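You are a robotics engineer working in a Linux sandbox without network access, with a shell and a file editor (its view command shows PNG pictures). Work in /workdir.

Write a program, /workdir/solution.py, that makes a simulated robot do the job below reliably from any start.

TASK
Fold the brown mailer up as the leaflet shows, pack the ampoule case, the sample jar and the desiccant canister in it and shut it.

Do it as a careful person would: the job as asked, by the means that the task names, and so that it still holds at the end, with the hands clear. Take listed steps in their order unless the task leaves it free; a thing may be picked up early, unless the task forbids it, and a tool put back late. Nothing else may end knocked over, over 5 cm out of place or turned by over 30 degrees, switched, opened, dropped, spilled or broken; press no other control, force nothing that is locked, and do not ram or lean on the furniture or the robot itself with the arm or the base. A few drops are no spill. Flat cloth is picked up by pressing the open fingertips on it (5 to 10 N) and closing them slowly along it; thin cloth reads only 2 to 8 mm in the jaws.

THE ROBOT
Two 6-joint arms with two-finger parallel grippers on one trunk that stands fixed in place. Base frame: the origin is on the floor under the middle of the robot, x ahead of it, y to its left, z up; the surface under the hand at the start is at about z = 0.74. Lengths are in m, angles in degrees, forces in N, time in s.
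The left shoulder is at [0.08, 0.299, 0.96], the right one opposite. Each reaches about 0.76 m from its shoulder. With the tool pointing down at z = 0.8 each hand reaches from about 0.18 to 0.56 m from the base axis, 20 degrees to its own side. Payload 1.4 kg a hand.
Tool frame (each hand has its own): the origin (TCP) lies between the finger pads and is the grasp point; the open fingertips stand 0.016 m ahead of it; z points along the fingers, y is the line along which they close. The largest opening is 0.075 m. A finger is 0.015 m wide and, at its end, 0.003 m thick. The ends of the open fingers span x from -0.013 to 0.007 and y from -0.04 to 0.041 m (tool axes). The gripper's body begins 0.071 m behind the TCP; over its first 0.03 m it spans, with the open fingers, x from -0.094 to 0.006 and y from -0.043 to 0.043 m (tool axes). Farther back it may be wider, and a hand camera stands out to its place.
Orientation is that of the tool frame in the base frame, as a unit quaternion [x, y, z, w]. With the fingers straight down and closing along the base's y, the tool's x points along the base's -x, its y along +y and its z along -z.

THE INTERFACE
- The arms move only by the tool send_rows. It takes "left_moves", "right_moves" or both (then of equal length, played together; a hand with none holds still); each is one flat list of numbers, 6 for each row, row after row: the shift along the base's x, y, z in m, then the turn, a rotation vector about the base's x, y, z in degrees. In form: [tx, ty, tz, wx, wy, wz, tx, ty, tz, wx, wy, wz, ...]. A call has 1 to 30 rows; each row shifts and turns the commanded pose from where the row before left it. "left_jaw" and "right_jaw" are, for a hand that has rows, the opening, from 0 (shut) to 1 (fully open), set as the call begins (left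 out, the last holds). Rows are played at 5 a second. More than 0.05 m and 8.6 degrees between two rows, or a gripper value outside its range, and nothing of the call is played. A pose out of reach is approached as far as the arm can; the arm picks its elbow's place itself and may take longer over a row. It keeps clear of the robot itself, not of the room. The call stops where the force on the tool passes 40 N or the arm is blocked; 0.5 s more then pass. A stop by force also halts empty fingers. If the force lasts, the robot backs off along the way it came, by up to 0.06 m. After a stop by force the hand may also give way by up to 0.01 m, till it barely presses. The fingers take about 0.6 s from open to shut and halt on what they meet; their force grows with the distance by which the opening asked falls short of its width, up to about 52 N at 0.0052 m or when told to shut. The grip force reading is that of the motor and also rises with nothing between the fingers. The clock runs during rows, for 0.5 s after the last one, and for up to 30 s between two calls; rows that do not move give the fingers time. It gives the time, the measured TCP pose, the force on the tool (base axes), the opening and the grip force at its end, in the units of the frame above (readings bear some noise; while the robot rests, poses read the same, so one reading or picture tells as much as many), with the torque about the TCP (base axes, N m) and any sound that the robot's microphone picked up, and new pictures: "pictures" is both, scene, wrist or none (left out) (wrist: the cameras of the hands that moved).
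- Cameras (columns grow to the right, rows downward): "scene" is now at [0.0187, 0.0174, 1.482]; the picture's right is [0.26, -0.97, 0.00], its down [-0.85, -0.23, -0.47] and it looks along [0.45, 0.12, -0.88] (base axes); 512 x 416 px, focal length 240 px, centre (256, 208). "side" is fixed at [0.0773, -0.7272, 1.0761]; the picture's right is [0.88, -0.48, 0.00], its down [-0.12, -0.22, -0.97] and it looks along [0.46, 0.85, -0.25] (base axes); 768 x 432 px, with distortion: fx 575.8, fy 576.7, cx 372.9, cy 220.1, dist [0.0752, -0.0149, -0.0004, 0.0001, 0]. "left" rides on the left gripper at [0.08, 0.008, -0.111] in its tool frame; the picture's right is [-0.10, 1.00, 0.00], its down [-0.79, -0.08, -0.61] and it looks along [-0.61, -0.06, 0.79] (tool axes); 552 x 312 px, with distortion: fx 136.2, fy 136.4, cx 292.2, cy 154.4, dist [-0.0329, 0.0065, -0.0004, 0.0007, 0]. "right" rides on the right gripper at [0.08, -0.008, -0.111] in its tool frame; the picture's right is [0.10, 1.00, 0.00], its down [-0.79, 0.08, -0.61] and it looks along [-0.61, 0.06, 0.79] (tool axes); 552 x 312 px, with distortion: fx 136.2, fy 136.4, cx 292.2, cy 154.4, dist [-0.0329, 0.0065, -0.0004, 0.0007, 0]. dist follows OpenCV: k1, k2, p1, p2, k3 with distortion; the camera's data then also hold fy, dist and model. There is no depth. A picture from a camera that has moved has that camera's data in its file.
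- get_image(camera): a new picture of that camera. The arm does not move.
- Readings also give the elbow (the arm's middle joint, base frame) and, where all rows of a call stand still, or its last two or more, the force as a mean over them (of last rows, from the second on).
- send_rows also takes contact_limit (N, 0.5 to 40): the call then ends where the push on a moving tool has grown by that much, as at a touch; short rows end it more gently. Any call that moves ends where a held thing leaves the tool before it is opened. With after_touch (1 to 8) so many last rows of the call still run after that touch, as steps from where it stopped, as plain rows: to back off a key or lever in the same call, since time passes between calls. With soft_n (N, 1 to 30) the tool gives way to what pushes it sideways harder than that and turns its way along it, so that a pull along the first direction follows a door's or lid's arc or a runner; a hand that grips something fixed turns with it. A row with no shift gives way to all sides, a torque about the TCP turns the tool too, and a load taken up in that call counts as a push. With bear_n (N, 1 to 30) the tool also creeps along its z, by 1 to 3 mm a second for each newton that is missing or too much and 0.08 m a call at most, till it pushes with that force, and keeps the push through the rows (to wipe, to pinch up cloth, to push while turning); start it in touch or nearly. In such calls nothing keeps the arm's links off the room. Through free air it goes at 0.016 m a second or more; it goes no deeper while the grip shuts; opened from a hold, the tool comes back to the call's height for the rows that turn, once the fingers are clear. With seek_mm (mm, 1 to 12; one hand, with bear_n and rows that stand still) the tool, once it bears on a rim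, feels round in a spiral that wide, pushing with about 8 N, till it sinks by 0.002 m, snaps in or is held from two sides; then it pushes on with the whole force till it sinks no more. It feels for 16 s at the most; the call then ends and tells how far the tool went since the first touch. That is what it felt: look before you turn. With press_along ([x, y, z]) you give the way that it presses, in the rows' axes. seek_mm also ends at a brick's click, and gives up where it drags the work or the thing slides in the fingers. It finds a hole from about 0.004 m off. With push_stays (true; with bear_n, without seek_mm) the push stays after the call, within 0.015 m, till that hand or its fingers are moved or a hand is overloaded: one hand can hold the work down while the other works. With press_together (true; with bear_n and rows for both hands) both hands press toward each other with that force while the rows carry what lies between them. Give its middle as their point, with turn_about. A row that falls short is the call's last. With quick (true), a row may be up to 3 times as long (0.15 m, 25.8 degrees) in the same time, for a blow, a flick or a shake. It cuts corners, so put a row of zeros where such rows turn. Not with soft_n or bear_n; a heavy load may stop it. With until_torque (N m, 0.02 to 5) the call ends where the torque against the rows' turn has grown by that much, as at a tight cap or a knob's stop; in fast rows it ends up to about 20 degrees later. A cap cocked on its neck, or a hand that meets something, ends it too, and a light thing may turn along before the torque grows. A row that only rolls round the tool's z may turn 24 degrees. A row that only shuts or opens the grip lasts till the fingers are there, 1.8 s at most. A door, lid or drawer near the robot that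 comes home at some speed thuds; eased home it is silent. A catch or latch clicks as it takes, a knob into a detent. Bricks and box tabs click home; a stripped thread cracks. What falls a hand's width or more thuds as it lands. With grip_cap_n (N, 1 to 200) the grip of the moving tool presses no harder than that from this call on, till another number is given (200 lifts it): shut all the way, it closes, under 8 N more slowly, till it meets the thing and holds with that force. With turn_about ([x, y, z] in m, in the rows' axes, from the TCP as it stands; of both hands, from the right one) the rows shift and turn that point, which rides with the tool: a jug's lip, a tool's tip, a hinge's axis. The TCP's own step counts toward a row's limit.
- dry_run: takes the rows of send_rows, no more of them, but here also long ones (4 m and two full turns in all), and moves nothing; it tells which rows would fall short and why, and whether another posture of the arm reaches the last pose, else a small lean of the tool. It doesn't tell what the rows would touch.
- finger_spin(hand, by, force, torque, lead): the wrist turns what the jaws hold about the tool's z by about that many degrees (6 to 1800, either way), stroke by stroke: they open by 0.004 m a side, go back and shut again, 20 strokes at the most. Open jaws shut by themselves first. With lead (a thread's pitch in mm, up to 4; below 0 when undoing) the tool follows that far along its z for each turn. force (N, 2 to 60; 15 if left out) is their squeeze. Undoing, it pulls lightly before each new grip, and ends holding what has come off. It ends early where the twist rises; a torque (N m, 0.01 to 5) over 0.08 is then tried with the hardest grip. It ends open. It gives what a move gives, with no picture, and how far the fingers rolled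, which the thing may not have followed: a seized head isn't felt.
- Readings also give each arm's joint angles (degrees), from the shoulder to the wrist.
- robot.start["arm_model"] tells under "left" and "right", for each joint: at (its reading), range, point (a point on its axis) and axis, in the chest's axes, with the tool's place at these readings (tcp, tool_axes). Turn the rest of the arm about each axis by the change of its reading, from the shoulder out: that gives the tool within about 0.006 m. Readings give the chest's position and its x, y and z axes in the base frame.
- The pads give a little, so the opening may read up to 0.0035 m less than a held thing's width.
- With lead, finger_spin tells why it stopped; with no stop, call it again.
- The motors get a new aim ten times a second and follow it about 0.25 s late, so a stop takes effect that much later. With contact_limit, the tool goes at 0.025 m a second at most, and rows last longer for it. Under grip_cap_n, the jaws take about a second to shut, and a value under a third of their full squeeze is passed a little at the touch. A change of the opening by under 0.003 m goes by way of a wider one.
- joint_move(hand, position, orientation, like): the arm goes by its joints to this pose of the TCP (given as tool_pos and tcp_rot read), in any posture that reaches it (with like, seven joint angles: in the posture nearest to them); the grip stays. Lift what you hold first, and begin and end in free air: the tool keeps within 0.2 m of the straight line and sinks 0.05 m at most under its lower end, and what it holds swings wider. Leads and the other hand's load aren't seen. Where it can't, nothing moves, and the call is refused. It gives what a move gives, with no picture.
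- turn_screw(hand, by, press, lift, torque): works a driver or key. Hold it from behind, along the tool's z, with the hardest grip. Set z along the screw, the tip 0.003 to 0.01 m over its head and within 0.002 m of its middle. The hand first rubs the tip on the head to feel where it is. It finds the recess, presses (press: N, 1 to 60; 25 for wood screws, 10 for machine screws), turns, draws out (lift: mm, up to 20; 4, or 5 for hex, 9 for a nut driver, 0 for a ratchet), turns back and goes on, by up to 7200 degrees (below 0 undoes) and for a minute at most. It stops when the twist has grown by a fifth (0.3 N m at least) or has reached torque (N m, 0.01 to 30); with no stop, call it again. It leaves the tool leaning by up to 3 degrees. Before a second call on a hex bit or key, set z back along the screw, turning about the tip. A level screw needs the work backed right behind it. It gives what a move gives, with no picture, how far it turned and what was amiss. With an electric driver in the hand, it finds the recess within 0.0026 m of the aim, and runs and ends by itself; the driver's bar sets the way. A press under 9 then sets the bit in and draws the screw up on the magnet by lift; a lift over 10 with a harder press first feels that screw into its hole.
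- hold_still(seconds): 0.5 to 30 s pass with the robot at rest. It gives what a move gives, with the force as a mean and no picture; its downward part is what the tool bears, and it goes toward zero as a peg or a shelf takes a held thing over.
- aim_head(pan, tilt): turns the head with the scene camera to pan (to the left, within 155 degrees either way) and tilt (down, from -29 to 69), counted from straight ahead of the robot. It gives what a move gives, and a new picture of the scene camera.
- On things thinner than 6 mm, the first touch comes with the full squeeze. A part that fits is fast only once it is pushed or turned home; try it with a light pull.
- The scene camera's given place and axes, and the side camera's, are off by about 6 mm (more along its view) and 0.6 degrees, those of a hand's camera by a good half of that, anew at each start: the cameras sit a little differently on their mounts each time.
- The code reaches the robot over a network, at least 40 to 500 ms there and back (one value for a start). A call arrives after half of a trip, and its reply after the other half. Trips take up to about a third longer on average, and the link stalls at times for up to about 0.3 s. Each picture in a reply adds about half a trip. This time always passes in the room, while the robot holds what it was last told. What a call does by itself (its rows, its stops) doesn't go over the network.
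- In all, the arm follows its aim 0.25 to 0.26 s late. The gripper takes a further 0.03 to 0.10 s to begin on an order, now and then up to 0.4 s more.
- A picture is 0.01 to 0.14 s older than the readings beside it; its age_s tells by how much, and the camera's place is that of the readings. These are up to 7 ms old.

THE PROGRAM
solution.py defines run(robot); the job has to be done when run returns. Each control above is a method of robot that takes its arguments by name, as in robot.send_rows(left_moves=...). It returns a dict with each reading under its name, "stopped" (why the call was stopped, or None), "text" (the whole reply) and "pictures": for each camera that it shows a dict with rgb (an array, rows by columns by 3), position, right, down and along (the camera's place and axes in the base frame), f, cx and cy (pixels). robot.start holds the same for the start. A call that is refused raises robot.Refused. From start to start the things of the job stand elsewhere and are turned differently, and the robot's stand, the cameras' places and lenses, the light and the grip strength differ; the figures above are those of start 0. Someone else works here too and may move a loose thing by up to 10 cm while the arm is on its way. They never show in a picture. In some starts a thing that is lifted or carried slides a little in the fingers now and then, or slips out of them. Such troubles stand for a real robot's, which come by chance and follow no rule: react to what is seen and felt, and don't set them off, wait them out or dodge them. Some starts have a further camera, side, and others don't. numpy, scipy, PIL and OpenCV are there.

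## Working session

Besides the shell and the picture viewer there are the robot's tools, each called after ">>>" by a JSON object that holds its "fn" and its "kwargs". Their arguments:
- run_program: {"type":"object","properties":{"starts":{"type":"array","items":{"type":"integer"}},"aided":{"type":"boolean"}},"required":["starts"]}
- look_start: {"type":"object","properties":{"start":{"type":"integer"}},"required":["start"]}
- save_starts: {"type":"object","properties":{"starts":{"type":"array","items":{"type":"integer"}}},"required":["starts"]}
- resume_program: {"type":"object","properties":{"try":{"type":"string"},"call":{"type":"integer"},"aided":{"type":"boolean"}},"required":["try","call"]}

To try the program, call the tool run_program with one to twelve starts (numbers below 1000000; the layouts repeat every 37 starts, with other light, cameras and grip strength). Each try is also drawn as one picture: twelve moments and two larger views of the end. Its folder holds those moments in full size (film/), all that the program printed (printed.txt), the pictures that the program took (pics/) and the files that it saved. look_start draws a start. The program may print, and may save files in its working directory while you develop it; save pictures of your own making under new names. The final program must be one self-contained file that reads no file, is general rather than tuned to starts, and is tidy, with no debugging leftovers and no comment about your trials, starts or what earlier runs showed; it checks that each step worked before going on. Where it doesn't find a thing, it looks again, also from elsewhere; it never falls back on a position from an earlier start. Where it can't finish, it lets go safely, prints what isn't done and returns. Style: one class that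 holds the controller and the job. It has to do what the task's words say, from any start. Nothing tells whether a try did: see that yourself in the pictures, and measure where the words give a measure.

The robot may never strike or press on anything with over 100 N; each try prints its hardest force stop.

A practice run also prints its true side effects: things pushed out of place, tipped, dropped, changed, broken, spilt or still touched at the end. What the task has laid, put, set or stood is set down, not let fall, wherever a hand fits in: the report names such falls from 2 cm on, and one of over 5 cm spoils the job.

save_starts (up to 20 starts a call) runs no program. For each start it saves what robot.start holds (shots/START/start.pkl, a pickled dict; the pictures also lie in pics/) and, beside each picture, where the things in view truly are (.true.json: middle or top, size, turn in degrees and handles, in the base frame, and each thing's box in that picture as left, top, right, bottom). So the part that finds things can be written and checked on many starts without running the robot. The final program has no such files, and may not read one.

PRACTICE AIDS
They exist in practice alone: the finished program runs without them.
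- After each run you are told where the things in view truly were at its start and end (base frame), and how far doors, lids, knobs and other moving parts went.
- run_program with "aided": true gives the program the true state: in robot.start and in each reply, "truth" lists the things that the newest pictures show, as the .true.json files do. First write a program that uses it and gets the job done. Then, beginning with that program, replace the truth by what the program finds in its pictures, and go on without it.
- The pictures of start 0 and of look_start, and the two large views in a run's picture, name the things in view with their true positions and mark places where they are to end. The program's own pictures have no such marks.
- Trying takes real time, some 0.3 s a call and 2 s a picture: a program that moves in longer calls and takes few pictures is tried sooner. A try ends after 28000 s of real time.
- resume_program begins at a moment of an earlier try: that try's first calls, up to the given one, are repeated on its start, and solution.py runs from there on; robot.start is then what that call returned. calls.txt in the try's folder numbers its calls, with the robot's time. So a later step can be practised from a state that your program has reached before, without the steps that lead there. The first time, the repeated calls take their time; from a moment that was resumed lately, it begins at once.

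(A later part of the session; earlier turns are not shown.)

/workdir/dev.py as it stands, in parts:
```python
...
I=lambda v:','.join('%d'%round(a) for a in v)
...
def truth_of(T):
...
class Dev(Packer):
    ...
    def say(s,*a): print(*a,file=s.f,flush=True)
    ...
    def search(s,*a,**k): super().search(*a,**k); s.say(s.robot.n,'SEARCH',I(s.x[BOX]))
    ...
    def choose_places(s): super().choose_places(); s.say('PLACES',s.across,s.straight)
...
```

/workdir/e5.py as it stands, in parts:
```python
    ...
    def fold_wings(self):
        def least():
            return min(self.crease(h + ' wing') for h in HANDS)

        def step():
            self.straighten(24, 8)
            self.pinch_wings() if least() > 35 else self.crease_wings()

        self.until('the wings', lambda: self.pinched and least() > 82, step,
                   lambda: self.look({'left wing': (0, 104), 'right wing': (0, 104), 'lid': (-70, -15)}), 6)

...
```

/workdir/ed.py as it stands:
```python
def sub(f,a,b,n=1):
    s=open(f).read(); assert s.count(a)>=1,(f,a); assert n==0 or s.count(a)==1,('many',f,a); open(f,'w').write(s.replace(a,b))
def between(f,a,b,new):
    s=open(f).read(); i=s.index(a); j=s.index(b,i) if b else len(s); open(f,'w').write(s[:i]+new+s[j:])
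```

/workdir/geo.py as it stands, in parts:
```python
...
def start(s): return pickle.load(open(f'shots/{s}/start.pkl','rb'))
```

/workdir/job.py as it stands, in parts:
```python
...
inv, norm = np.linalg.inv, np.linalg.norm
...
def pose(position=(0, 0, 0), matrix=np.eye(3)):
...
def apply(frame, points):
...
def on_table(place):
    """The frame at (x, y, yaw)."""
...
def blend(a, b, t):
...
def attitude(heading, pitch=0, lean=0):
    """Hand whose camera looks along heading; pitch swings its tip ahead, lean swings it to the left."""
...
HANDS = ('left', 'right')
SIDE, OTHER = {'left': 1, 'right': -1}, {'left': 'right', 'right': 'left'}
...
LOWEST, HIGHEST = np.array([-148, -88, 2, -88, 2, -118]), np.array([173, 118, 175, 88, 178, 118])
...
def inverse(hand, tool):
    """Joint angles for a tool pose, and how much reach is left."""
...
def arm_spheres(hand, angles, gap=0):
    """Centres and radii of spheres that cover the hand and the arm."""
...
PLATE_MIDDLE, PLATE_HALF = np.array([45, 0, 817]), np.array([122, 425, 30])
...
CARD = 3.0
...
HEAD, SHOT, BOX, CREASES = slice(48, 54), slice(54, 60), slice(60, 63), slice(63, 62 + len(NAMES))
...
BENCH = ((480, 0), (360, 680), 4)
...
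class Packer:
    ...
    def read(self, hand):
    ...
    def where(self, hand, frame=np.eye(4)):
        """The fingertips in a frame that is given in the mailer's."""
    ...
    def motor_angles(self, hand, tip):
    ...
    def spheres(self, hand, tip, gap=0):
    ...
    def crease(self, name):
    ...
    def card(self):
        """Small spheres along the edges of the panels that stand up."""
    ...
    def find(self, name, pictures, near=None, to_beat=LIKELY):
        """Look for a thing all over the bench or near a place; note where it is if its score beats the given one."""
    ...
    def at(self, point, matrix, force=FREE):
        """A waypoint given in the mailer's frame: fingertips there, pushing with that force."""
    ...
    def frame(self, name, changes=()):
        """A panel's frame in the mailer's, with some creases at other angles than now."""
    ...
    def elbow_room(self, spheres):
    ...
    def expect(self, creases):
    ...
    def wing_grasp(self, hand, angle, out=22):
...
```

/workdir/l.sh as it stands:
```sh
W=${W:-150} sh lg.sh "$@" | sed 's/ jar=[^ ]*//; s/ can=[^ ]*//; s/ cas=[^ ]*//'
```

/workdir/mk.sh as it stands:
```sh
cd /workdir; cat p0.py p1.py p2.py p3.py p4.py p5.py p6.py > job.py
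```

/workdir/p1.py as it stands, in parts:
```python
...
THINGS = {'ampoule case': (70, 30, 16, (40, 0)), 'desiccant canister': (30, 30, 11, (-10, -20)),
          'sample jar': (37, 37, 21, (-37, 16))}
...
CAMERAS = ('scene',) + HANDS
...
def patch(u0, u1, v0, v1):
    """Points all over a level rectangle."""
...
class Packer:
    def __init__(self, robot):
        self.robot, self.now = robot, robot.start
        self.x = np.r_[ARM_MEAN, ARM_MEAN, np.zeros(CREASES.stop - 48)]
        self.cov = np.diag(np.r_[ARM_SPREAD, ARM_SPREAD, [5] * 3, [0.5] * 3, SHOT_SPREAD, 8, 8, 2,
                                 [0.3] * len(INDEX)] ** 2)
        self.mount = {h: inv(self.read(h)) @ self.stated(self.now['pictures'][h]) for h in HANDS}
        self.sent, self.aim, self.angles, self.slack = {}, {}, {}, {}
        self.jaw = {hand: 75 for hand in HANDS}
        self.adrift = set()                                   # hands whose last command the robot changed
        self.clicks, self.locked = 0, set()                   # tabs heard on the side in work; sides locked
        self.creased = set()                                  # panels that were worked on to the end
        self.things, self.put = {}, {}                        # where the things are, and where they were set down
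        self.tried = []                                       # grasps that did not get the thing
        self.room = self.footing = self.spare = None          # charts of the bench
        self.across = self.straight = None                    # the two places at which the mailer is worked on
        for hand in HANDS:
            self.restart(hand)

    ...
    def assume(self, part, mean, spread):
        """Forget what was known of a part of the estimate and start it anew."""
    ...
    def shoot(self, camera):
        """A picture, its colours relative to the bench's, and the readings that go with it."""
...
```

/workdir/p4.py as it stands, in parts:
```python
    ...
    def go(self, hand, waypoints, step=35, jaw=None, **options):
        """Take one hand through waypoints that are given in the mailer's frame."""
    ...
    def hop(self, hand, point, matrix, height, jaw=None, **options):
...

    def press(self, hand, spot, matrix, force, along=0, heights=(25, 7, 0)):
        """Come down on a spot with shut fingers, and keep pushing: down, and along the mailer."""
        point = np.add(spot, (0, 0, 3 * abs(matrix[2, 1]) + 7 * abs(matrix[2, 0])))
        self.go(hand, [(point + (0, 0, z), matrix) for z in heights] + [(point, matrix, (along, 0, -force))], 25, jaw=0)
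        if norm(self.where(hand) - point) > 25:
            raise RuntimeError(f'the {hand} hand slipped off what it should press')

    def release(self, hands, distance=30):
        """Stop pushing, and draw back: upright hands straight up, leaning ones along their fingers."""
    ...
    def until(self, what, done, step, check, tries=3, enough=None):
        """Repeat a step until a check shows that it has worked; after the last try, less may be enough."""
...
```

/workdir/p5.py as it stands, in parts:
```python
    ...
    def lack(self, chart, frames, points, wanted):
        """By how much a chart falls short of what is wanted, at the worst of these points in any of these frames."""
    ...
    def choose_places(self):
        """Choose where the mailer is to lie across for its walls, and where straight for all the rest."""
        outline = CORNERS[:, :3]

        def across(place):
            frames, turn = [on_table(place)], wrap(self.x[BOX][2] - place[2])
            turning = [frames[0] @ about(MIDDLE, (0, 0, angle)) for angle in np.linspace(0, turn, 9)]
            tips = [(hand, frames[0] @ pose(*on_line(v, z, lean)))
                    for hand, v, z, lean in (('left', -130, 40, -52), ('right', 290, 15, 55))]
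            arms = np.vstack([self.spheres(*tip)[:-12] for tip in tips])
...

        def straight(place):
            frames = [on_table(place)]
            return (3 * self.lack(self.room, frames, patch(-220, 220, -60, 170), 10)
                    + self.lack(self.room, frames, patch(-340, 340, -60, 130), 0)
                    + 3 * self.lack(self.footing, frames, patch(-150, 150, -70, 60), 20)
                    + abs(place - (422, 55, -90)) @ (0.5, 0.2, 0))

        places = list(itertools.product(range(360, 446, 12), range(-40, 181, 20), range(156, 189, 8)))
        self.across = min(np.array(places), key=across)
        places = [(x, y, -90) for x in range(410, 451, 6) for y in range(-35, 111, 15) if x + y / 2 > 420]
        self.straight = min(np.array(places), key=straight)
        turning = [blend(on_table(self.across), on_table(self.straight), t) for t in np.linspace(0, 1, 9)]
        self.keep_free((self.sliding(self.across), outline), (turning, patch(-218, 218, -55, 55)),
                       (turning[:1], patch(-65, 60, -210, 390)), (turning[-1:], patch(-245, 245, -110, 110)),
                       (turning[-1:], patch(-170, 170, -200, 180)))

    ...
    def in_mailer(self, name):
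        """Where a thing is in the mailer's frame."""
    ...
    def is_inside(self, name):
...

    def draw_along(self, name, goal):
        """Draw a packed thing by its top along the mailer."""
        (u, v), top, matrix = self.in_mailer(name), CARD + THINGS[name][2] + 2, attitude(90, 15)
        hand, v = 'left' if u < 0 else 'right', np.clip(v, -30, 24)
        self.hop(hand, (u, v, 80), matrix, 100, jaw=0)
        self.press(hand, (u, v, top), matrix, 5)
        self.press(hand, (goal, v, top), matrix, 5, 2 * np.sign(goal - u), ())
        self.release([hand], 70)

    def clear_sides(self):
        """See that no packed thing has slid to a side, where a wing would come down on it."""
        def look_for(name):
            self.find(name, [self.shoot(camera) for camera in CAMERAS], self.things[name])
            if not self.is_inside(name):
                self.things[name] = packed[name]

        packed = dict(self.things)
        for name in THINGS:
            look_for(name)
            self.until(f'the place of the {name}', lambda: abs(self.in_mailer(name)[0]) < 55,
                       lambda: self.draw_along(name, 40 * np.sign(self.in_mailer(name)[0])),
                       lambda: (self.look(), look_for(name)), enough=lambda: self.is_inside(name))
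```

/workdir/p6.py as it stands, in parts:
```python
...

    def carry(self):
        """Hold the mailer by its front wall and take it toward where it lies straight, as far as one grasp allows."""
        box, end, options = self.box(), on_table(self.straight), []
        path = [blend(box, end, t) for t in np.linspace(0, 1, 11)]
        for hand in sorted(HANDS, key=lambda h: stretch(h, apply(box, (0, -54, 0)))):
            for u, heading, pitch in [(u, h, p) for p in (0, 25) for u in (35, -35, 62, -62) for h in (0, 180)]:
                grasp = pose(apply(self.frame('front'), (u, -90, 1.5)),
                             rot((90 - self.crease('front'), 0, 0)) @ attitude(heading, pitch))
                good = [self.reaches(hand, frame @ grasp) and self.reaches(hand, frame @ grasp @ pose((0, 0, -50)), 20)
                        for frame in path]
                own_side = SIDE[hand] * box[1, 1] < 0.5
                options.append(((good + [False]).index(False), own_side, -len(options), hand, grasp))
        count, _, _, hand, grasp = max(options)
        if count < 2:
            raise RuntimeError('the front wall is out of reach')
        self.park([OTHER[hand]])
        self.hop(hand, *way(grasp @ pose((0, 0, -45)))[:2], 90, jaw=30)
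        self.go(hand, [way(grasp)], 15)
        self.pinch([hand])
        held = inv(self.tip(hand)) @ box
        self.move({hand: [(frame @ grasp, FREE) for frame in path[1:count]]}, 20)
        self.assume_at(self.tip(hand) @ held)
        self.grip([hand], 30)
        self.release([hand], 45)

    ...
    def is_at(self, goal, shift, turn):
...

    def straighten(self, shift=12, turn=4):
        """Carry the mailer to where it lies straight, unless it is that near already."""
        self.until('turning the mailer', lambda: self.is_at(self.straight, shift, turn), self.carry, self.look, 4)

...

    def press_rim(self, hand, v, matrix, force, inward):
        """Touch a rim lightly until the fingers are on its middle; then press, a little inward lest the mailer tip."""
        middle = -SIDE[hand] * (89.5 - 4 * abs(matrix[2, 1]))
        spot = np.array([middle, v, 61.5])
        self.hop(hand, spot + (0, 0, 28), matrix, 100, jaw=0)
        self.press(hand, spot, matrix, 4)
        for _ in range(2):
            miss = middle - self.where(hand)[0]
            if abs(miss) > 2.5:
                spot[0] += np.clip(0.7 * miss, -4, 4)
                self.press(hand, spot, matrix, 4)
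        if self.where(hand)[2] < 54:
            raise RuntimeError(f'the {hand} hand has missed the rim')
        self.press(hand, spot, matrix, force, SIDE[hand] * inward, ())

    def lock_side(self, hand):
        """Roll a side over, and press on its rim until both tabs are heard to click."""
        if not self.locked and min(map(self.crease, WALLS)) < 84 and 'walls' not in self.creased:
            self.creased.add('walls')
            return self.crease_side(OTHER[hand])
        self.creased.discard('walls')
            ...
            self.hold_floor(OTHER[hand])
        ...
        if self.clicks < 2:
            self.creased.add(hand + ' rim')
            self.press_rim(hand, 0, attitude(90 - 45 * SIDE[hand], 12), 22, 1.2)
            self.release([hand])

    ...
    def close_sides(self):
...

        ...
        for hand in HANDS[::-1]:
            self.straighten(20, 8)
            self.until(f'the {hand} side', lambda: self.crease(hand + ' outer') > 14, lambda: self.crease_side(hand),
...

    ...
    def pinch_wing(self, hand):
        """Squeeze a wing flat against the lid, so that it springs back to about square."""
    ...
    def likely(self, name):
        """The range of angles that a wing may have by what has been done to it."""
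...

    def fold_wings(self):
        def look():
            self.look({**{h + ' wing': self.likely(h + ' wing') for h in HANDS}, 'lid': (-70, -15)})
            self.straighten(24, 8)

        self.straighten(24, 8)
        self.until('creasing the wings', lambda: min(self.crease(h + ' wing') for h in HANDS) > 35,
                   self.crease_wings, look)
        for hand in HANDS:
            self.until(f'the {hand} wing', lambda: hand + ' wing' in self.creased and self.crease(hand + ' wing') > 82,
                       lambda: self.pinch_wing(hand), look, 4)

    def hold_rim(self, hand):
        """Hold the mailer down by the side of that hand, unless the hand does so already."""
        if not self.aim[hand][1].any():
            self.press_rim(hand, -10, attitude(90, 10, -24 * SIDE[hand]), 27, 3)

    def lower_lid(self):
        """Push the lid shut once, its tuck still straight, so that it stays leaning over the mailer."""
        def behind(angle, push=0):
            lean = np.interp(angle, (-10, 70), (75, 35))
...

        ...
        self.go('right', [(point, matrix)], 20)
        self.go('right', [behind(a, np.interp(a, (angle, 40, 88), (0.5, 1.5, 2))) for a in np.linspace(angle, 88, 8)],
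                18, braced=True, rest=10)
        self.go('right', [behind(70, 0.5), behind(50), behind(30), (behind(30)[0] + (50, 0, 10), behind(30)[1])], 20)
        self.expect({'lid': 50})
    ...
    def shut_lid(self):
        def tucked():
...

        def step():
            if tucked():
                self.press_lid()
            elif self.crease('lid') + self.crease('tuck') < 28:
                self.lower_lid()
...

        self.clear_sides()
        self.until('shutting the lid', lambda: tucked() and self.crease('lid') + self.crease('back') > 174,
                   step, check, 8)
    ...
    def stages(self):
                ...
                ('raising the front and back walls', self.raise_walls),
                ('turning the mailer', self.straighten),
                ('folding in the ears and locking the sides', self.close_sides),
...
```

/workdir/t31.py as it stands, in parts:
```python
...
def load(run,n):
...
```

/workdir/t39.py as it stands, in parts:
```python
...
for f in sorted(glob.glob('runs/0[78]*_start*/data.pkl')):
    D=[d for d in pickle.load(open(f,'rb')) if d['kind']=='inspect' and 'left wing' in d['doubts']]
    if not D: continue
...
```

View /workdir/runs/087_start160/film/10_853s.png

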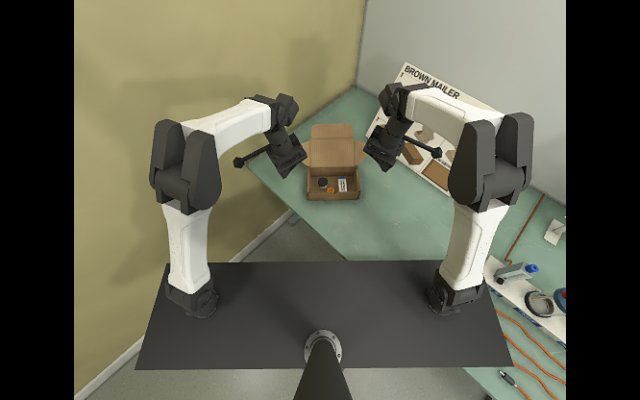

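```bash
cd /workdir && ls -d runs/*_start12 runs/*_start49 runs/*_start86 runs/*_start123 runs/*_start160 2>/dev/null | tr '\n' ' '; for d in $(ls -d runs/*_start12 runs/*_start49 runs/*_start86 runs/*_start123 runs/*_start160 2>/dev/null); do echo $d; grep -h "PLACES\|creasing the wings\|crease_wings/fly" $d/out.txt 2>/dev/null| head -4 | cut -c1-150; done; cat p3.py
```

```text
runs/061_start12 runs/062_start12 runs/064_start12 runs/066_start12 runs/068_start12 runs/070_start12 runs/080_start123 runs/081_start123 runs/087_start160 runs/061_start12
runs/062_start12
PLACES [444 -20 172] [446 -35 -90]
runs/064_start12
PLACES [444 -20 172] [446 -35 -90]
runs/066_start12
PLACES [432 -40 164] [446 -35 -90]
runs/068_start12
runs/070_start12
runs/080_start123
runs/081_start123
PLACES [444 -40 164] [446 -35 -90]
runs/087_start160
PLACES [432 -40 164] [446 -35 -90]
-- creasing the wings call 340 t=818 cpu=23
341 STOP crease_wings/fly stopped in row 13 (left hand): the arm was blocked; the commanded pose is now the measured one
341 crease_wings/fly L -153,85,130 e1,-24,34 F0,0,0 g43 R 154,100,123 e0,-9,27 F0,0,0 g44 
    # ------------------------------------------------------------ finding the things and the free bench

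    def spot(self, picture, name, grid):
        """The best match for a thing on a grid: its score and its (x, y, yaw)."""
        length, width, height, _ = THINGS[name]
        tone, size = self.from_above(picture, grid, height), grid[1, 0, 0] - grid[0, 0, 0]
        seen = np.isfinite(tone[..., 0]).astype(np.float32)
        red, yellow, light = np.moveaxis(np.nan_to_num(tone), -1, 0)
        blue, orange = ramp(-yellow, 0.25, 0.45), ramp(yellow, 0.42, 0.65) * ramp(red, 0.35, 0.5)
        glare = ramp(red, 0.2, 0.3) * ramp(light, -0.15, 0) * cv2.dilate(orange, np.ones((int(50 / size),) * 2))
        colour = {'ampoule case': np.maximum(blue, ramp(red - 1.5 * yellow, 0.08, 0.2) * ramp(light, -1.0, -0.7)),
                  'desiccant canister': 1.2 * np.maximum(orange, glare),
                  'sample jar': ramp(-light, 0.45, 0.8) * (1 - ramp(red, 0.2, 0.27) * ramp(yellow, 0.03, 0.1))}[name]
        bench, card = (abs(red) < 0.1) & (abs(yellow) < 0.13), (red > 0.17) & (yellow > 0.08)
        ground = (bench | card) * (1 - colour).clip(0)
        offsets, best = cells((0, 0), (54, 54), size), (-np.inf, None, None)

        def mean(values, kernel):
            kernel = (kernel / kernel.sum()).astype(np.float32)
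            return cv2.filter2D(values, -1, kernel, borderType=cv2.BORDER_CONSTANT)

        for yaw in range(0, 180, 12) if length > width else [0]:
            along, across = np.moveaxis(abs(offsets @ rot((0, 0, yaw))[:2, :2]), -1, 0)
            out = (np.maximum(along - length / 2, across - width / 2) if length > width
                   else np.hypot(along, across) - width / 2)
            inside, ring = out < 0, (out > 5) & (out < 14)
            score = (mean(colour, inside) / (0.2 + 0.8 * mean(seen, inside))
                     - (mean(seen * (1 - ground) + 0.5 * colour, ring) + 0.02) / (mean(seen, ring) + 0.02))
            if length > width:
                score -= 0.5 * (1 - ramp(mean(blue, out < 3), 0.01, 0.05))
            peak = np.unravel_index(score.argmax(), score.shape)
            best = max(best, (score[peak], peak, yaw))
        score, peak, yaw = best
        along, across = np.moveaxis((grid - grid[peak]) @ rot((0, 0, yaw))[:2, :2], -1, 0)
        window = (abs(along) < length / 2 + 5) & (abs(across) < width / 2 + 6)
        if seen[window].mean() < 0.97 or score < 0.3:
            return score - 0.1, np.r_[grid[peak], yaw]
        weights = colour[window] + 1e-9
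        (xx, xy), (_, yy) = np.cov(grid[window].T, aweights=weights)
        return score, np.r_[np.average(grid[window], 0, weights), atand(2 * xy, xx - yy) / 2]

    def find(self, name, pictures, near=None, to_beat=LIKELY):
        """Look for a thing all over the bench or near a place; note where it is if its score beats the given one."""
        grid = cells((460, 60), (340, 540), 3) if near is None else cells(near[:2], (150, 150), 1.5)
        score, place = max((self.spot(picture, name, grid) for picture in pictures), key=lambda found: found[0])
        if score > to_beat:
            self.things[name] = place
        return max(score, to_beat)

    def map_bench(self, pictures):
        """Chart how far each spot is from anything in the way, and how far inside the bench's near edge."""
        grid = cells(*BENCH)
        tones = np.array([self.from_above(picture, grid) for picture in pictures])
        red, yellow, light = np.moveaxis(tones, -1, 0)
        seen, green = np.isfinite(red), (abs(red) < 0.09) & (abs(yellow) < 0.11) & (light > -0.7)
        green = np.where(seen[0], green[0], green.any(0))
        green = cv2.morphologyEx(green.astype(np.uint8), cv2.MORPH_OPEN, np.ones((4, 4), np.uint8))
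        _, labels, sizes, _ = cv2.connectedComponentsWithStats(green)
        green = np.isin(labels, 1 + np.flatnonzero(sizes[1:, 4] > 0.15 * sizes[1:, 4].max()))
        hull = cv2.approxPolyDP(cv2.convexHull(grid[green].astype(np.float32)), 12, True)[:, 0].astype(float)
        footing, beyond = np.full(green.shape, np.inf), np.zeros(green.shape, bool)
        for a, b in zip(hull, np.roll(hull, -1, 0)):
            inward = (b - a)[::-1] * (-1, 1) / norm(b - a)
            if a @ inward > 0:
                footing = np.minimum(footing, (grid - a) @ inward)
            else:
                beyond |= (grid - a) @ inward < 0
        taken = seen.any(0) & ~green & (footing > 32)
        view = self.view(pictures[0], grid)
        blank = self.paint(view, panel_frames(self.box(), self.x[CREASES])) > 0
        taken &= cv2.dilate(blank.astype(np.uint8), np.ones((9, 9), np.uint8)) == 0
        for name, place in self.things.items():
            taken &= norm(grid - place[:2], axis=2) > THINGS[name][0] / 2 + 26
        taken = cv2.morphologyEx((taken | beyond).astype(np.uint8), cv2.MORPH_OPEN, np.ones((3, 3), np.uint8))
        self.room, self.footing = signed_distance(taken), np.minimum(footing, 1000)

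    @staticmethod
    def charted(chart, points):
        """A chart's values at these points."""
        middle, half, size = BENCH
        cell = (np.asarray(points)[..., :2] - middle + half) / size
        return map_coordinates(chart, np.moveaxis(cell, -1, 0), order=1, mode='nearest')
```

```bash
cd /workdir && cat > t_160.py <<'E'
from dev import *
d=pickle.load(open('runs/087_start160/st340.pkl','rb'))
P=Packer.__new__(Packer); P.__dict__.update(d); P.now=d['last']
print(P.x[BOX],P.straight,P.across,[ (n,round(P.crease(n))) for n in ('back','lid','left wing','right wing')])
inward=P.frame('lid')[:3,2]
im=np.zeros((*P.room.shape,3),np.uint8); im[...,0]=np.where(P.room<0,200,0); im[...,1]=np.where(P.footing>0,100,0)
K=3; im=cv2.resize(im,None,fx=K,fy=K,interpolation=cv2.INTER_NEAREST)
px=lambda p:tuple(np.round((np.array(p[:2])-np.subtract(*BENCH[:2]))[::-1]/4*K).astype(int).tolist())
for h in HANDS:
  for out in (72,24):
    tip=P.at(P.wing_grasp(h,0,out)[:3,3]-3*inward,P.wing_grasp(h,24)[:3,:3])[0]
    S=P.spheres(h,tip,44)
    print(h,out,I(tip[:3,3]),P.motor_angles(h,tip),P.elbow_room(S[:-12]),P.elbow_room(S))
    if out==72:
        for s in S: cv2.circle(im,px(s),int(s[3]/4*K),(255,255,255),1)
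for c in P.card(): cv2.circle(im,px(c),1,(0,128,255),-1)
cv2.imwrite('v.png',im[::-1,::-1])
L=pickle.load(open('runs/087_start160/log.pkl','rb'))
for n,name,k,r in L:
    if n in(341,344): print(r['text'][:900])
E
python t_160.py
```

```text
[463.9 -36.1 -89.4] [446 -35 -90] [432 -40 164] [('back', 88), ('lid', -51), ('left wing', 0), ('right wing', 0)]
left 72 571,119,836 (array([ 1.7, 54.3, 81.9, -1.4, 23.1,  5.6]), np.float64(90.76868523659499)) -34.81841039657593 -34.81841039657593
left 24 571,71,836 (array([  7.2,  54.7,  83. , -10.5,  27. ,  14.3]), np.float64(93.57863920661748)) -1.1316261291503906 -1.1316261291503906
right 72 574,-189,836 (array([ -6.9,  59.7,  67.4,  29.7,  22.3, -15.1]), np.float64(57.85165565697491)) -95.85421371459961 -95.85421371459961
right 24 574,-141,836 (array([-1.4, 56.5, 75.7, 12.4, 24.7, -1.9]), np.float64(76.1741733729811)) -52.543434143066406 -52.543434143066406
time: 822.4
left_tool_pos: [0.5467, 0.1268, 0.8884]
left_tcp_rot: [0.213, 0.813, -0.467, 0.274]
left_force: [-1.9, -0.5, 0.2]
left_wrist_torque: [-0.06, -0.04, -0.03]
left_finger_gap: 0.0434
left_finger_force: 0.0
left_joint angles: [3.7, 44.7, 0.0, 83.0, 16.0, 30.8, -4.6]
left_elbow: [0.267, 0.2867, 1.147]
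right_tool_pos: [0.5647, -0.2111, 0.8688]
right_tcp_rot: [-0.183, 0.822, 0.476, 0.254]
right_force: [6.2, -1.4, -1.6]
right_wrist_torque: [0.1, -0.02, 0.0]
right_finger_gap: 0.0444
right_finger_force: 0.1
right_joint angles: [-6.2, 55.3, 0.0, 66.0, 39.2, 26.4, -19.1]
right_elbow: [0.2932, -0.3216, 1.1091]
left joints allow a turn about the tool's z of: [110.0, -120.0]
right joints allow a turn about the tool's z of: [140.0, -100.0]
the left forearm leant on something, up to 21 N
chest position: [0.0, -0.0001, 0.9601]
chest axes: [[1.0, 0.0, 0.0], [0.0, 1.0, 0.0], [0.0, 0.0, 1.0]]
head
time: 826.5
left_tool_pos: [0.5257, 0.1379, 0.9009]
left_tcp_rot: [0.228, 0.813, -0.475, 0.248]
left_force: [2.6, -5.5, -2.0]
left_wrist_torque: [0.07, 0.09, 0.0]
left_finger_gap: 0.0434
left_finger_force: 0.1
left_joint angles: [2.6, 42.5, 0.0, 82.2, 27.2, 28.9, -12.0]
left_elbow: [0.2572, 0.2888, 1.1563]
right_tool_pos: [0.5645, -0.2106, 0.869]
right_tcp_rot: [-0.183, 0.822, 0.476, 0.254]
right_force: [3.7, -1.0, -1.3]
right_wrist_torque: [0.0, 0.0, 0.01]
right_finger_gap: 0.0444
right_finger_force: 0.1
right_joint angles: [-6.1, 55.3, 0.0, 66.0, 39.2, 26.3, -19.1]
right_elbow: [0.2932, -0.3216, 1.1091]
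left joints allow a turn about the tool's z of: [110.0, -130.0]
the left forearm leant on something, up to 14 N
chest position: [-0.0001, -0.0004, 0.9601]
chest axes: [[1.0, 0.0, 0.0001], [0.0, 1.0, 0.0003], [-0.0001, -0.0003, 1.0]]
head pan, tilt: [0.0, 62.0]
stops so far: 1
```

View /workdir/v.png

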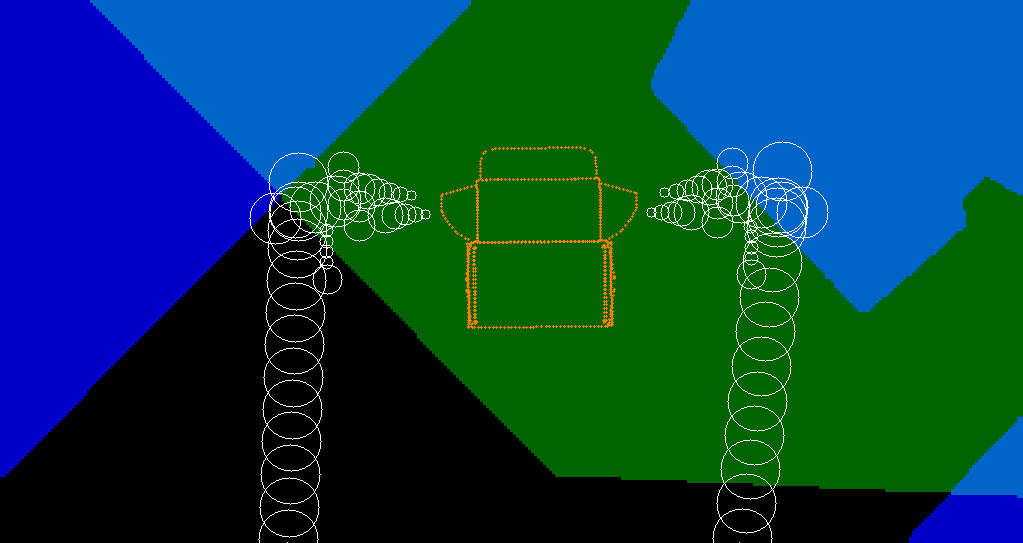

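```bash
cd /workdir && python - <<'E'
import pickle,glob,re,collections
for f in sorted(glob.glob('runs/07[89]_start*/log.pkl')+glob.glob('runs/08[1-7]_start*/log.pkl')):
    L=pickle.load(open(f,'rb')); out=[]
    for n,name,k,r in L:
        for l in r['text'].split('\n'):
            if 'leant' in l or 'bump' in l or 'struck' in l: out.append('%d:%s'%(n,re.sub('the | leant on something, up to','',l)))
    if out: print(f.split('/')[1],len(out),out[:7])
E
cat runs/087_start160/printed.txt | head; ls runs/087_start160 runs/080_start123; cat runs/080_start123/printed.txt
```

```text
087_start160 18 ['341:left forearm 21 N', '344:left forearm 14 N', '345:left forearm 12 N', '346:left forearm 10 N', '347:left forearm 11 N', '348:left forearm 10 N', '354:left forearm 27 N']
087_start171 1 ['92:left forearm 4 N']
Setback with setting the ampoule case aside: the ampoule case is not in the fingers
Setback with locking the left side: stopped in row 2 (left hand): the held thing left the tool; the commanded pose is now the measured one
Setback with creasing the wings: stopped in row 13 (left hand): the arm was blocked; the commanded pose is now the measured one
Setback with creasing the wings: stopped in row 15 (left hand): the arm was blocked; the commanded pose is now the measured one
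Setback with creasing the wings: stopped in row 15 (left hand): the arm was blocked; the commanded pose is now the measured one
Gave up: could not manage creasing the wings. Not done: folding the wings, shutting the lid.
runs/080_start123:
calls.txt
film
film.png
pics
printed.txt
solution.py

runs/087_start160:
calls.txt
data.pkl
film
film.png
log.pkl
out.txt
pics
printed.txt
solution.py
st0.pkl
st107.pkl
st115.pkl
st141.pkl
st167.pkl
st189.pkl
st19.pkl
st211.pkl
st249.pkl
st281.pkl
st293.pkl
st30.pkl
st304.pkl
st316.pkl
st327.pkl
st340.pkl
st353.pkl
st366.pkl
st386.pkl
st42.pkl
st47.pkl
st52.pkl
st6.pkl
st65.pkl
st82.pkl
Gave up: could not manage the back wall. Not done: raising the front and back walls, turning the mailer, folding in the ears and locking the sides, packing the things, folding the wings, shutting the lid.
```

```bash
cd /workdir; cat > t_w.py <<'E'
from dev import *
import glob
seen={}
for f in sorted(glob.glob('runs/0[678]?_start*/out.txt')):
    t=open(f).read()
    m=re.search(r'== stage 1 call (\d+)',t)
    if m and 'PLACES' in t: seen[int(re.search(r'start(\d+)',f)[1])%37]=f.replace('out.txt','st%s.pkl'%m[1])
pickle.dump(seen,open('layouts.pkl','wb'))
for k in sorted(seen):
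    d=pickle.load(open(seen[k],'rb'))
    P=Packer.__new__(Packer); P.__dict__.update(d); P.now=d['last']
    P.choose_places(); P.x[BOX]=P.straight; P.expect({'back':88,'lid':-50})
    o=[]
    for h in HANDS:
        tip=P.at(P.wing_grasp(h,0,72)[:3,3],P.wing_grasp(h,24)[:3,:3])[0]
        o.append(round(P.elbow_room(P.spheres(h,tip,44)[:-12])))
    print(k,P.straight,o,end=' | ')
E
python t_w.py
```

```text
0 [422  55 -90] [42, 37] | 1 [422  55 -90] [42, 38] | 2 [422  55 -90] [42, 43] | 3 [422  55 -90] [94, 14] | 4 [422  55 -90] [52, 5] | 5 [422  55 -90] [38, 86] | 6 [422  55 -90] [14, 70] | 7 [422  55 -90] [82, 12] | 8 [422  55 -90] [34, 48] | 9 [422  55 -90] [94, -8] | 10 [422  55 -90] [46, 54] | 11 [422  55 -90] [38, 28] | 12 [446 -35 -90] [-22, -78] | 13 [422  55 -90] [38, 46] | 14 [422  55 -90] [38, 45] | 15 [422  55 -90] [42, 30] | 16 [422  55 -90] [120, -22] | 17 [422  55 -90] [34, 52] | 18 [422  55 -90] [52, 0] | 19 [422  55 -90] [90, -3] | 20 [422  55 -90] [46, 36] | 21 [422  55 -90] [42, 34] | 22 [428  55 -90] [42, 74] | 23 [446 -35 -90] [73, -80] | 24 [422  55 -90] [46, 36] | 25 [422  55 -90] [79, -8] | 26 [422  55 -90] [46, 30] | 27 [422  70 -90] [126, -25] | 28 [422  55 -90] [90, 22] | 29 [416  55 -90] [76, -43] | 30 [422  55 -90] [41, -19] | 31 [410  55 -90] [4, -8] | 32 [422  55 -90] [1, 58] | 33 [422  55 -90] [42, 39] | 34 [422  55 -90] [55, -7] | 35 [410  25 -90] [-12, -15] | 36 [422  55 -90] [90, -11] | 
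```

```bash
cd /workdir && ls -d runs/087*; cat > t_r.py <<'E'
from dev import *
R='runs/087_start%s/'%sys.argv[1]
L=pickle.load(open(R+'log.pkl','rb')); t=open(R+'out.txt').read()
name={int(m[0]):m[1] for m in re.findall(r'^(\d+) ([a-z_]+)[ /]',t,re.M)[::-1]}
st={int(a):int(b) for a,b in re.findall(r'== stage (\d) call (\d+)',t)}
B=None; poses=[]
for n,c,k,r in L:
    if r.get('truth'):
        b=truth_of(r['truth'])[0]; B=b if b is not None else B
    if n>st[5] and c=='send_rows' and n in name and name[n] not in('take','stow','set_down','look_at_ears','look_at_side','pack','fold_wings','look_at_lid','close_sides','work','settle','find'):
        for h in HANDS:
            if h+'_moves' in k:
                T=pose(1000*np.array(r[h+'_tool_pos']),Rotation.from_quat(r[h+'_tcp_rot']).as_matrix())
                poses.append((name[n],h,inv(on_table(B))@T))
for x,y in ((422,55),(446,-35),(430,-35),(410,-35),(410,-50),(395,-50),(395,-70),(380,-60)):
    res={}
    for nm,h,T in poses:
        a,reach=inverse(h,on_table((x,y,-90))@T); S=arm_spheres(h,a,40)[:-6]
        pl=(norm((abs(S[:, :3] - PLATE_MIDDLE) - PLATE_HALF).clip(0), axis=1) - S[:, 3]).min()
        lim=min((a-LOWEST).min(),(HIGHEST-a).min())
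        v=np.array([reach,pl,lim]); res[nm+h[0]]=np.minimum(res.get(nm+h[0],v),v)
    print(x,y,[k+':'+I(v) for k,v in res.items() if (v<(25,30,10)).any()])
E
python t_r.py 171
```

```text
runs/087_start148
runs/087_start149
runs/087_start153
runs/087_start154
runs/087_start157
runs/087_start159
runs/087_start160
runs/087_start162
runs/087_start164
runs/087_start171
runs/087_start177
runs/087_start180
422 55 ['fold_earr:151,28,48', 'fold_earl:129,21,33', 'crease_wingsr:17,176,25', 'fold_tuckr:256,79,9']
446 -35 ['fold_tuckr:293,88,2']
430 -35 ['fold_earl:137,29,43', 'fold_tuckr:307,77,0']
410 -35 ['fold_earr:154,16,34', 'fold_earl:157,9,41', 'fold_tuckr:323,64,-3']
410 -50 ['fold_earr:150,16,33', 'fold_earl:158,9,43', 'fold_tuckr:331,63,-5']
395 -50 ['fold_earr:164,1,29', 'fold_earl:173,-6,40', 'lower_lidr:109,24,21', 'fold_tuckr:344,55,-7']
395 -70 ['fold_earr:157,1,27', 'fold_earl:171,-6,41', 'lower_lidr:104,24,19', 'fold_tuckr:354,54,-9']
380 -60 ['fold_earr:175,-12,25', 'fold_earl:188,-19,37', 'hold_floorr:224,29,40', 'square_earr:129,28,41', 'lower_lidr:121,16,20', 'fold_tuckr:361,48,-11']
```

```bash
cd /workdir && for s in 148 154 171 149; do grep -h "lower_lid\|press_rim" runs/087_start$s/out.txt | tail -n +1 | grep -B2 -A3 -m1 "lower_lid" | cut -c1-150 | sed 's/ jar=[^ ]*//; s/ can=[^ ]*//; s/ cas=[^ ]*//'; echo; done; grep -h "press_rim" runs/087_start*/out.txt | grep "F[-0-9]*,[-0-9]*,-[12][0-9]" | awk '{print $3,$4,$5,$6}' | tr '\n' ';' | cut -c1-1800
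```

```text
356 press_rim/press L -88,-11,61 e0,-1,-3 F0,0,-3 
357 press_rim/press L -86,-13,56 e2,-3,-7 F1,-1,-24 Lrim=94
358 lower_lid/fly R 102,173,102 e-1,-1,0 F1,0,0 M=428,56,-89/0
359 lower_lid R 56,172,104 e-2,-2,2 F1,0,0 
361 lower_lid R 60,-70,68 e2,0,-5 F0,-1,-1 Rwin=98 tuck=0
362 lower_lid R 107,3,184 e-1,-2,-1 F1,0,1 back=90 lid=50

352 press_rim/press L -90,-11,62 e-2,-1,-2 F0,0,-4 
353 press_rim/press L -87,-14,58 e1,-4,-6 F1,-1,-25 Lrim=94
354 lower_lid/fly R 105,167,118 e2,-1,2 F-1,1,0
355 lower_lid R 59,167,120 e1,0,4 F-1,1,0 
357 lower_lid R 62,-74,66 e4,-2,-2 F-1,0,-3 tuck=1
358 lower_lid R 111,-3,183 e3,0,0 F-2,1,-1 lid=52 M=425,58,-89/0

374 press_rim/press L -90,-10,61 e-2,0,-3 F0,0,-4 
375 press_rim/press L -87,-14,57 e1,-4,-7 F1,-1,-25 Lrim=94
376 lower_lid/fly R 104,176,111 e1,3,3 F0,0,0
377 lower_lid R 57,170,98 e-1,-3,-11 F0,0,0 
379 lower_lid R 57,-70,66 e-1,0,-4 F2,-1,1 back=89 tuck=1
380 lower_lid R 109,2,185 e1,1,0 F-1,1,0 back=90 lid=52

379 press_rim/press L -89,-11,61 e-3,-1,-3 F0,0,-3
380 press_rim/press L -88,-14,60 e-2,-4,-4 F3,-1,-27 Lrim=94
381 lower_lid/fly R 103,171,115 e0,1,1 F0,0,0
382 lower_lid R 57,168,115 e-1,-1,0 F0,0,1 
384 lower_lid R 44,9,144 e-14,80,74 F1,-11,-9 back=91 Linn=85 Lrim=95 lid=28 tuck=5 M=423,63,-98/0
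385 lower_lid R 109,0,182 e1,0,-2 F0,0,0 Linn=86 Lrim=94 Lwin=79 lid=6 tuck=1 M=392,59,-115/0

R 89,-15,61 e1,-5,-3 F-2,-1,-27;L -87,-14,57 e1,-4,-7 F1,-1,-24;L -86,-13,56 e2,-3,-7 F1,-1,-24;R 85,-14,59 e-3,-4,-5 F-2,0,-27;L -88,-15,59 e0,-5,-4 F3,-1,-27;L -88,-14,60 e-2,-4,-4 F3,-1,-27;L -85,-12,62 e3,-2,-1 F3,0,-28;L -85,-12,62 e3,-2,-2 F3,0,-26;L -85,-13,61 e3,-3,-2 F3,0,-26;L -85,-13,63 e3,-3,-1 F3,0,-27;L -84,-12,62 e4,-2,-2 F3,0,-26;R 88,-16,57 e0,-6,-7 F-1,-1,-25;L -87,-17,60 e1,-7,-4 F1,-1,-25;L -88,-17,60 e0,-7,-4 F2,-1,-26;L -83,-10,62 e5,0,-2 F2,-1,-25;R 88,-14,58 e2,-4,-5 F-2,-1,-26;L -86,-12,58 e0,-2,-6 F2,-1,-26;L -87,-14,58 e1,-4,-6 F1,-1,-25;R 86,-14,60 e-2,-4,-4 F-2,0,-27;L -86,-15,59 e2,-5,-5 F2,-1,-26;L -86,-13,59 e2,-3,-4 F2,-1,-26;R 87,-15,58 e-1,-5,-6 F-2,-1,-26;L -86,-14,60 e2,-4,-4 F2,-1,-26;L -87,-15,60 e1,-5,-3 F2,0,-26;R 89,-7,61 e-1,-7,-2 F0,0,-21;R 86,-13,58 e-2,-3,-5 F-2,-1,-26;L -85,-16,57 e3,-6,-7 F1,-1,-25;L -85,-18,57 e3,-8,-7 F1,-1,-25;L -84,-18,57 e4,-8,-7 F1,-1,-25;R 87,-15,56 e-1,-5,-8 F-1,-1,-24;L -85,-13,58 e3,-3,-6 F1,-1,-25;L -87,-14,58 e1,-4,-6 F2,-1,-25;R 85,-12,58 e-3,-2,-6 F-1,-1,-26;L -86,-14,57 e2,-4,-7 F1,-1,-25;L -87,-14,57 e1,-4,-7 F1,-1,-25;R 87,-19,57 e-1,-9,-7 F-1,-1,-25;L -87,-14,63 e0,-4,-1 F3,0,-27;L -88,-15,63 e0,-5,-1 F3,0,-27;R 85,-17,56 e-3,-7,-8 F0,-1,-23;L -85,-15,58 e3,-5,-6 F1,-1,-25;L -85,-16,58 e3,-6,-6 F1,-1,-25;
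```

```bash
cd /workdir && cat > e1.py <<'E'
from ed import *
sub('p4.py','''    def press(self, hand, spot, matrix, force, along=0, heights=(25, 7, 0)):
        """Come down on a spot with shut fingers, and keep pushing: down, and along the mailer."""
        point = np.add(spot, (0, 0, 3 * abs(matrix[2, 1]) + 7 * abs(matrix[2, 0])))
        self.go(hand, [(point + (0, 0, z), matrix) for z in heights] + [(point, matrix, (along, 0, -force))], 25, jaw=0)
''','''    def press(self, hand, spot, matrix, force, along=0, heights=(25, 7, 0)):
        """Come down on a spot with the fingertips, and keep pushing: down, and along the mailer."""
        point = np.add(spot, (0, 0, (3 + self.jaw[hand] / 2) * abs(matrix[2, 1]) + 7 * abs(matrix[2, 0])))
        self.go(hand, [(point + (0, 0, z), matrix) for z in heights] + [(point, matrix, (along, 0, -force))], 25,
                jaw=self.jaw[hand])
''')
between('p6.py','    def press_rim(','    def lock_side(','''    def press_rim(self, hand, out, v, matrix, gap, force, inward):
        """Touch a rim lightly until the fingers are that far out; then press, a little inward lest the mailer tip."""
        u = -SIDE[hand] * out
        spot = np.array([u, v, 61.5])
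        self.hop(hand, spot + (0, 0, 28), matrix, 100, jaw=gap)
        self.press(hand, spot, matrix, 4)
        for _ in range(2):
            miss = u - self.where(hand)[0]
            if abs(miss) > 2.5:
                spot[0] += np.clip(0.7 * miss, -4, 4)
                self.press(hand, spot, matrix, 4)
        if self.where(hand)[2] < 53:
            raise RuntimeError(f'the {hand} hand has missed the rim')
        self.press(hand, spot, matrix, force, SIDE[hand] * inward, ())

''')
sub('p6.py',"self.press_rim(hand, 0, attitude(90 - 45 * SIDE[hand], 12), 22, 1.2)","self.press_rim(hand, 90, 0, attitude(90 - 45 * SIDE[hand], 12), gap=0, force=22, inward=1.2)")
sub('p6.py',"self.press_rim(hand, -10, attitude(90, 10, -24 * SIDE[hand]), 27, 3)","self.press_rim(hand, 91, -10, attitude(90, 10, -24 * SIDE[hand]), gap=5, force=27, inward=4)")
sub('p6.py','''    def carry(self):
        """Hold the mailer by its front wall and take it toward where it lies straight, as far as one grasp allows."""
        box, end, options = self.box(), on_table(self.straight), []''','''    def carry(self, goal):
        """Hold the mailer by its front wall and take it toward a place, as far as one grasp allows."""
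        box, end, options = self.box(), on_table(goal), []''')
between('p6.py','    def straighten(','    # ---','''    def bring_to(self, goal, shift, turn):
        """Carry the mailer to a place, unless it is that near already."""
        self.until('moving the mailer', lambda: self.is_at(goal, shift, turn), lambda: self.carry(goal), self.look, 4)

''')
sub('p6.py',"self.straighten(20, 8)","self.bring_to(self.straight, 20, 8)",0)
sub('p6.py',"('turning the mailer', self.straighten)","('turning the mailer', lambda: self.bring_to(self.straight, 12, 4))")
between('p6.py','    def fold_wings(','    def hold_rim(','''    def fold_wings(self):
        def look():
            self.look({**{h + ' wing': self.likely(h + ' wing') for h in HANDS}, 'lid': (-70, -15)})
            self.bring_to(self.roomy, 24, 8)

        def fold(hand):
            name = hand + ' wing'
            self.until(f'the {name}', lambda: name in self.creased and self.crease(name) > 82,
                       lambda: self.pinch_wing(hand), look, 4)

        self.bring_to(self.roomy, 20, 8)
        self.until('creasing the wings', lambda: min(self.crease(h + ' wing') for h in HANDS) > 35,
                   self.crease_wings, look)
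        for hand in HANDS:
            fold(hand)
        self.clear_sides(look)
        for hand in HANDS:
            fold(hand)

''')
sub('p6.py','''        self.clear_sides()
        self.until('shutting''','''        self.bring_to(self.straight, 24, 8)
        self.until('shutting''')
sub('p6.py','''        def step():
            if tucked():''','''        def step():
            if not self.is_at(self.straight, 60, 25):
                raise RuntimeError('the mailer has been pushed out of its place')
            if tucked():''')
sub('p6.py','''        self.go('right', [behind(a, np.interp(a, (angle, 40, 88), (0.5, 1.5, 2))) for a in np.linspace(angle, 88, 8)],
                18, braced=True, rest=10)
''','''        self.go('right', [behind(a, np.interp(a, (angle, 60), (0.5, 1.7))) for a in np.linspace(angle, 60, 7)],
                18, braced=True)
        if norm(self.where('right') - behind(60)[0]) > 50:
            raise RuntimeError('the lid does not go down')
        self.go('right', [behind(74, 1.8), behind(88, 2)], 18, braced=True, rest=10)
''')
between('p5.py','    def draw_along(',None,'''    def draw_along(self, name, goal):
        """Draw a packed thing by its top along the mailer; the wing on that side may get bent back by the hand."""
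        u, v = np.clip(self.in_mailer(name), (-70, -30), (70, 24))
        top, matrix = CARD + THINGS[name][2] + 2, attitude(90, np.interp(v, (-30, 24), (18, 36)))
        hand = 'left' if u < 0 else 'right'
        self.assume(hand + ' wing', 90, 7)
        self.creased.discard(hand + ' wing')
        self.hop(hand, (u, v, 80), matrix, 100, jaw=0)
        self.press(hand, (u, v, top), matrix, 5)
        self.press(hand, (goal, v, top), matrix, 5, 2 * np.sign(goal - u), ())
        self.release([hand], 70)

    def clear_sides(self, look):
        """See that no packed thing has slid to a side, where a wing would come down on it."""
        def look_for(name):
            self.find(name, [self.shoot(camera) for camera in CAMERAS], self.things[name])
            if not self.is_inside(name):
                self.things[name] = packed[name]

        packed = {name: np.r_[apply(self.box(), (*THINGS[name][3], 0))[:2], 0] for name in THINGS}
        self.things.update(packed)
        for name in THINGS:
            look_for(name)
            self.until(f'the place of the {name}', lambda: abs(self.in_mailer(name)[0]) < 55,
                       lambda: self.draw_along(name, 40 * np.sign(self.in_mailer(name)[0])),
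                       lambda: (look(), look_for(name)), enough=lambda: self.is_inside(name))

''')
sub('p5.py','''        """Choose where the mailer is to lie across for its walls, and where straight for all the rest."""''','''        """Choose where the mailer is to lie: across for its walls, roomy for its wings, straight for all the rest."""''')
sub('p5.py','''        places = list(itertools.product(range(360''','''        def roomy(place):
            frames = [on_table(place)]
            return (sum(self.lack(self.room, frames, patch(0, 370 * s, 60, 150), 0) for s in (1, -1))
                    + 3 * self.lack(self.footing, frames, patch(-95, 95, -15, 60), 20)
                    + 0.9 * norm(place - self.straight))

        places = list(itertools.product(range(360''')
sub('p5.py','''        turning = [blend(on_table(self.across)''','''        self.roomy = min(self.straight + list(itertools.product(range(-48, 1, 8), range(-24, 25, 8), [0])), key=roomy)
        turning = [blend(on_table(self.across)''')
sub('p1.py',"self.across = self.straight = None                    # the two places at which the mailer is worked on","self.across = self.straight = self.roomy = None       # the places at which the mailer is worked on")
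E
tail -c 200 p5.py | cat -A | tail -3; python e1.py && sh mk.sh && grep -n "self.press(" p?.py | cut -c1-120; sed -i 's/P.x\[BOX\]=P.straight;/P.x[BOX]=P.roomy;/; s/print(k,P.straight,o/if min(o)<0 or (P.roomy!=P.straight).any(): print(k,P.straight,P.roomy-P.straight,o/' t_w.py && python t_w.py
```

```text
                       lambda: self.draw_along(name, 40 * np.sign(self.in_mailer(name)[0])),$
                       lambda: (self.look(), look_for(name)), enough=lambda: self.is_inside(name))$
$
p5.py:310:        self.press(hand, (u, v, top), matrix, 5)
p5.py:311:        self.press(hand, (goal, v, top), matrix, 5, 2 * np.sign(goal - u), ())
p6.py:38:        self.press('left', (LINE, holding_spot, CARD), leaning(holding_lean), force)
p6.py:81:        self.press('right', (LINE, 16, CARD), leaning(45), 18)
p6.py:326:        self.press(hand, spot, matrix, 4)
p6.py:331:                self.press(hand, spot, matrix, 4)
p6.py:334:        self.press(hand, spot, matrix, force, SIDE[hand] * inward, ())
9 [422  55 -90] [0 0 0] [94, -8] | 12 [446 -35 -90] [-48   0   0] [9, -48] | 16 [422  55 -90] [-8 24  0] [114, 2] | 19 [422  55 -90] [0 0 0] [90, -3] | 23 [446 -35 -90] [-24  24   0] [70, -44] | 25 [422  55 -90] [0 0 0] [79, -8] | 27 [422  70 -90] [0 0 0] [126, -25] | 29 [416  55 -90] [0 0 0] [76, -43] | 30 [422  55 -90] [0 0 0] [41, -19] | 31 [410  55 -90] [0 0 0] [4, -8] | 34 [422  55 -90] [0 0 0] [55, -7] | 35 [410  25 -90] [0 8 0] [-15, -8] | 36 [422  55 -90] [0 0 0] [90, -11] | 
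```

```bash
cd /workdir && grep -l "TEST" runs/087*/out.txt; python - <<'E'
import pickle
for s in (149,153):
    print(pickle.load(open('/workdir/runs/087_start%d/st0.pkl'%s,'rb'))['last']['left_tool_pos'])
E
awk 'length>120' p?.py; python unused.py
```

```text
runs/087_start148/out.txt
runs/087_start149/out.txt
runs/087_start153/out.txt
[0.2907, 0.2658, 0.952]
[0.3249, 0.3366, 0.9523]
unused def run
unused def __init__
```

```bash
cd /workdir && cat > exp.py <<'E'
from dev import *
class Exp(Dev):
    def clear_sides(s,look):
        if s.robot.start['left_tool_pos'][0] in(0.2907,0.3249):
            s.say('-- TEST push out')
            for n,u in(('sample jar',-64),('ampoule case',66)):
                s.find(n,[s.shoot(c) for c in CAMERAS],s.things[n]); s.draw_along(n,u); look()
        super().clear_sides(look)
RESUME=[]
E
cp old/stub.py solution.py
```

```text
(no output)
```

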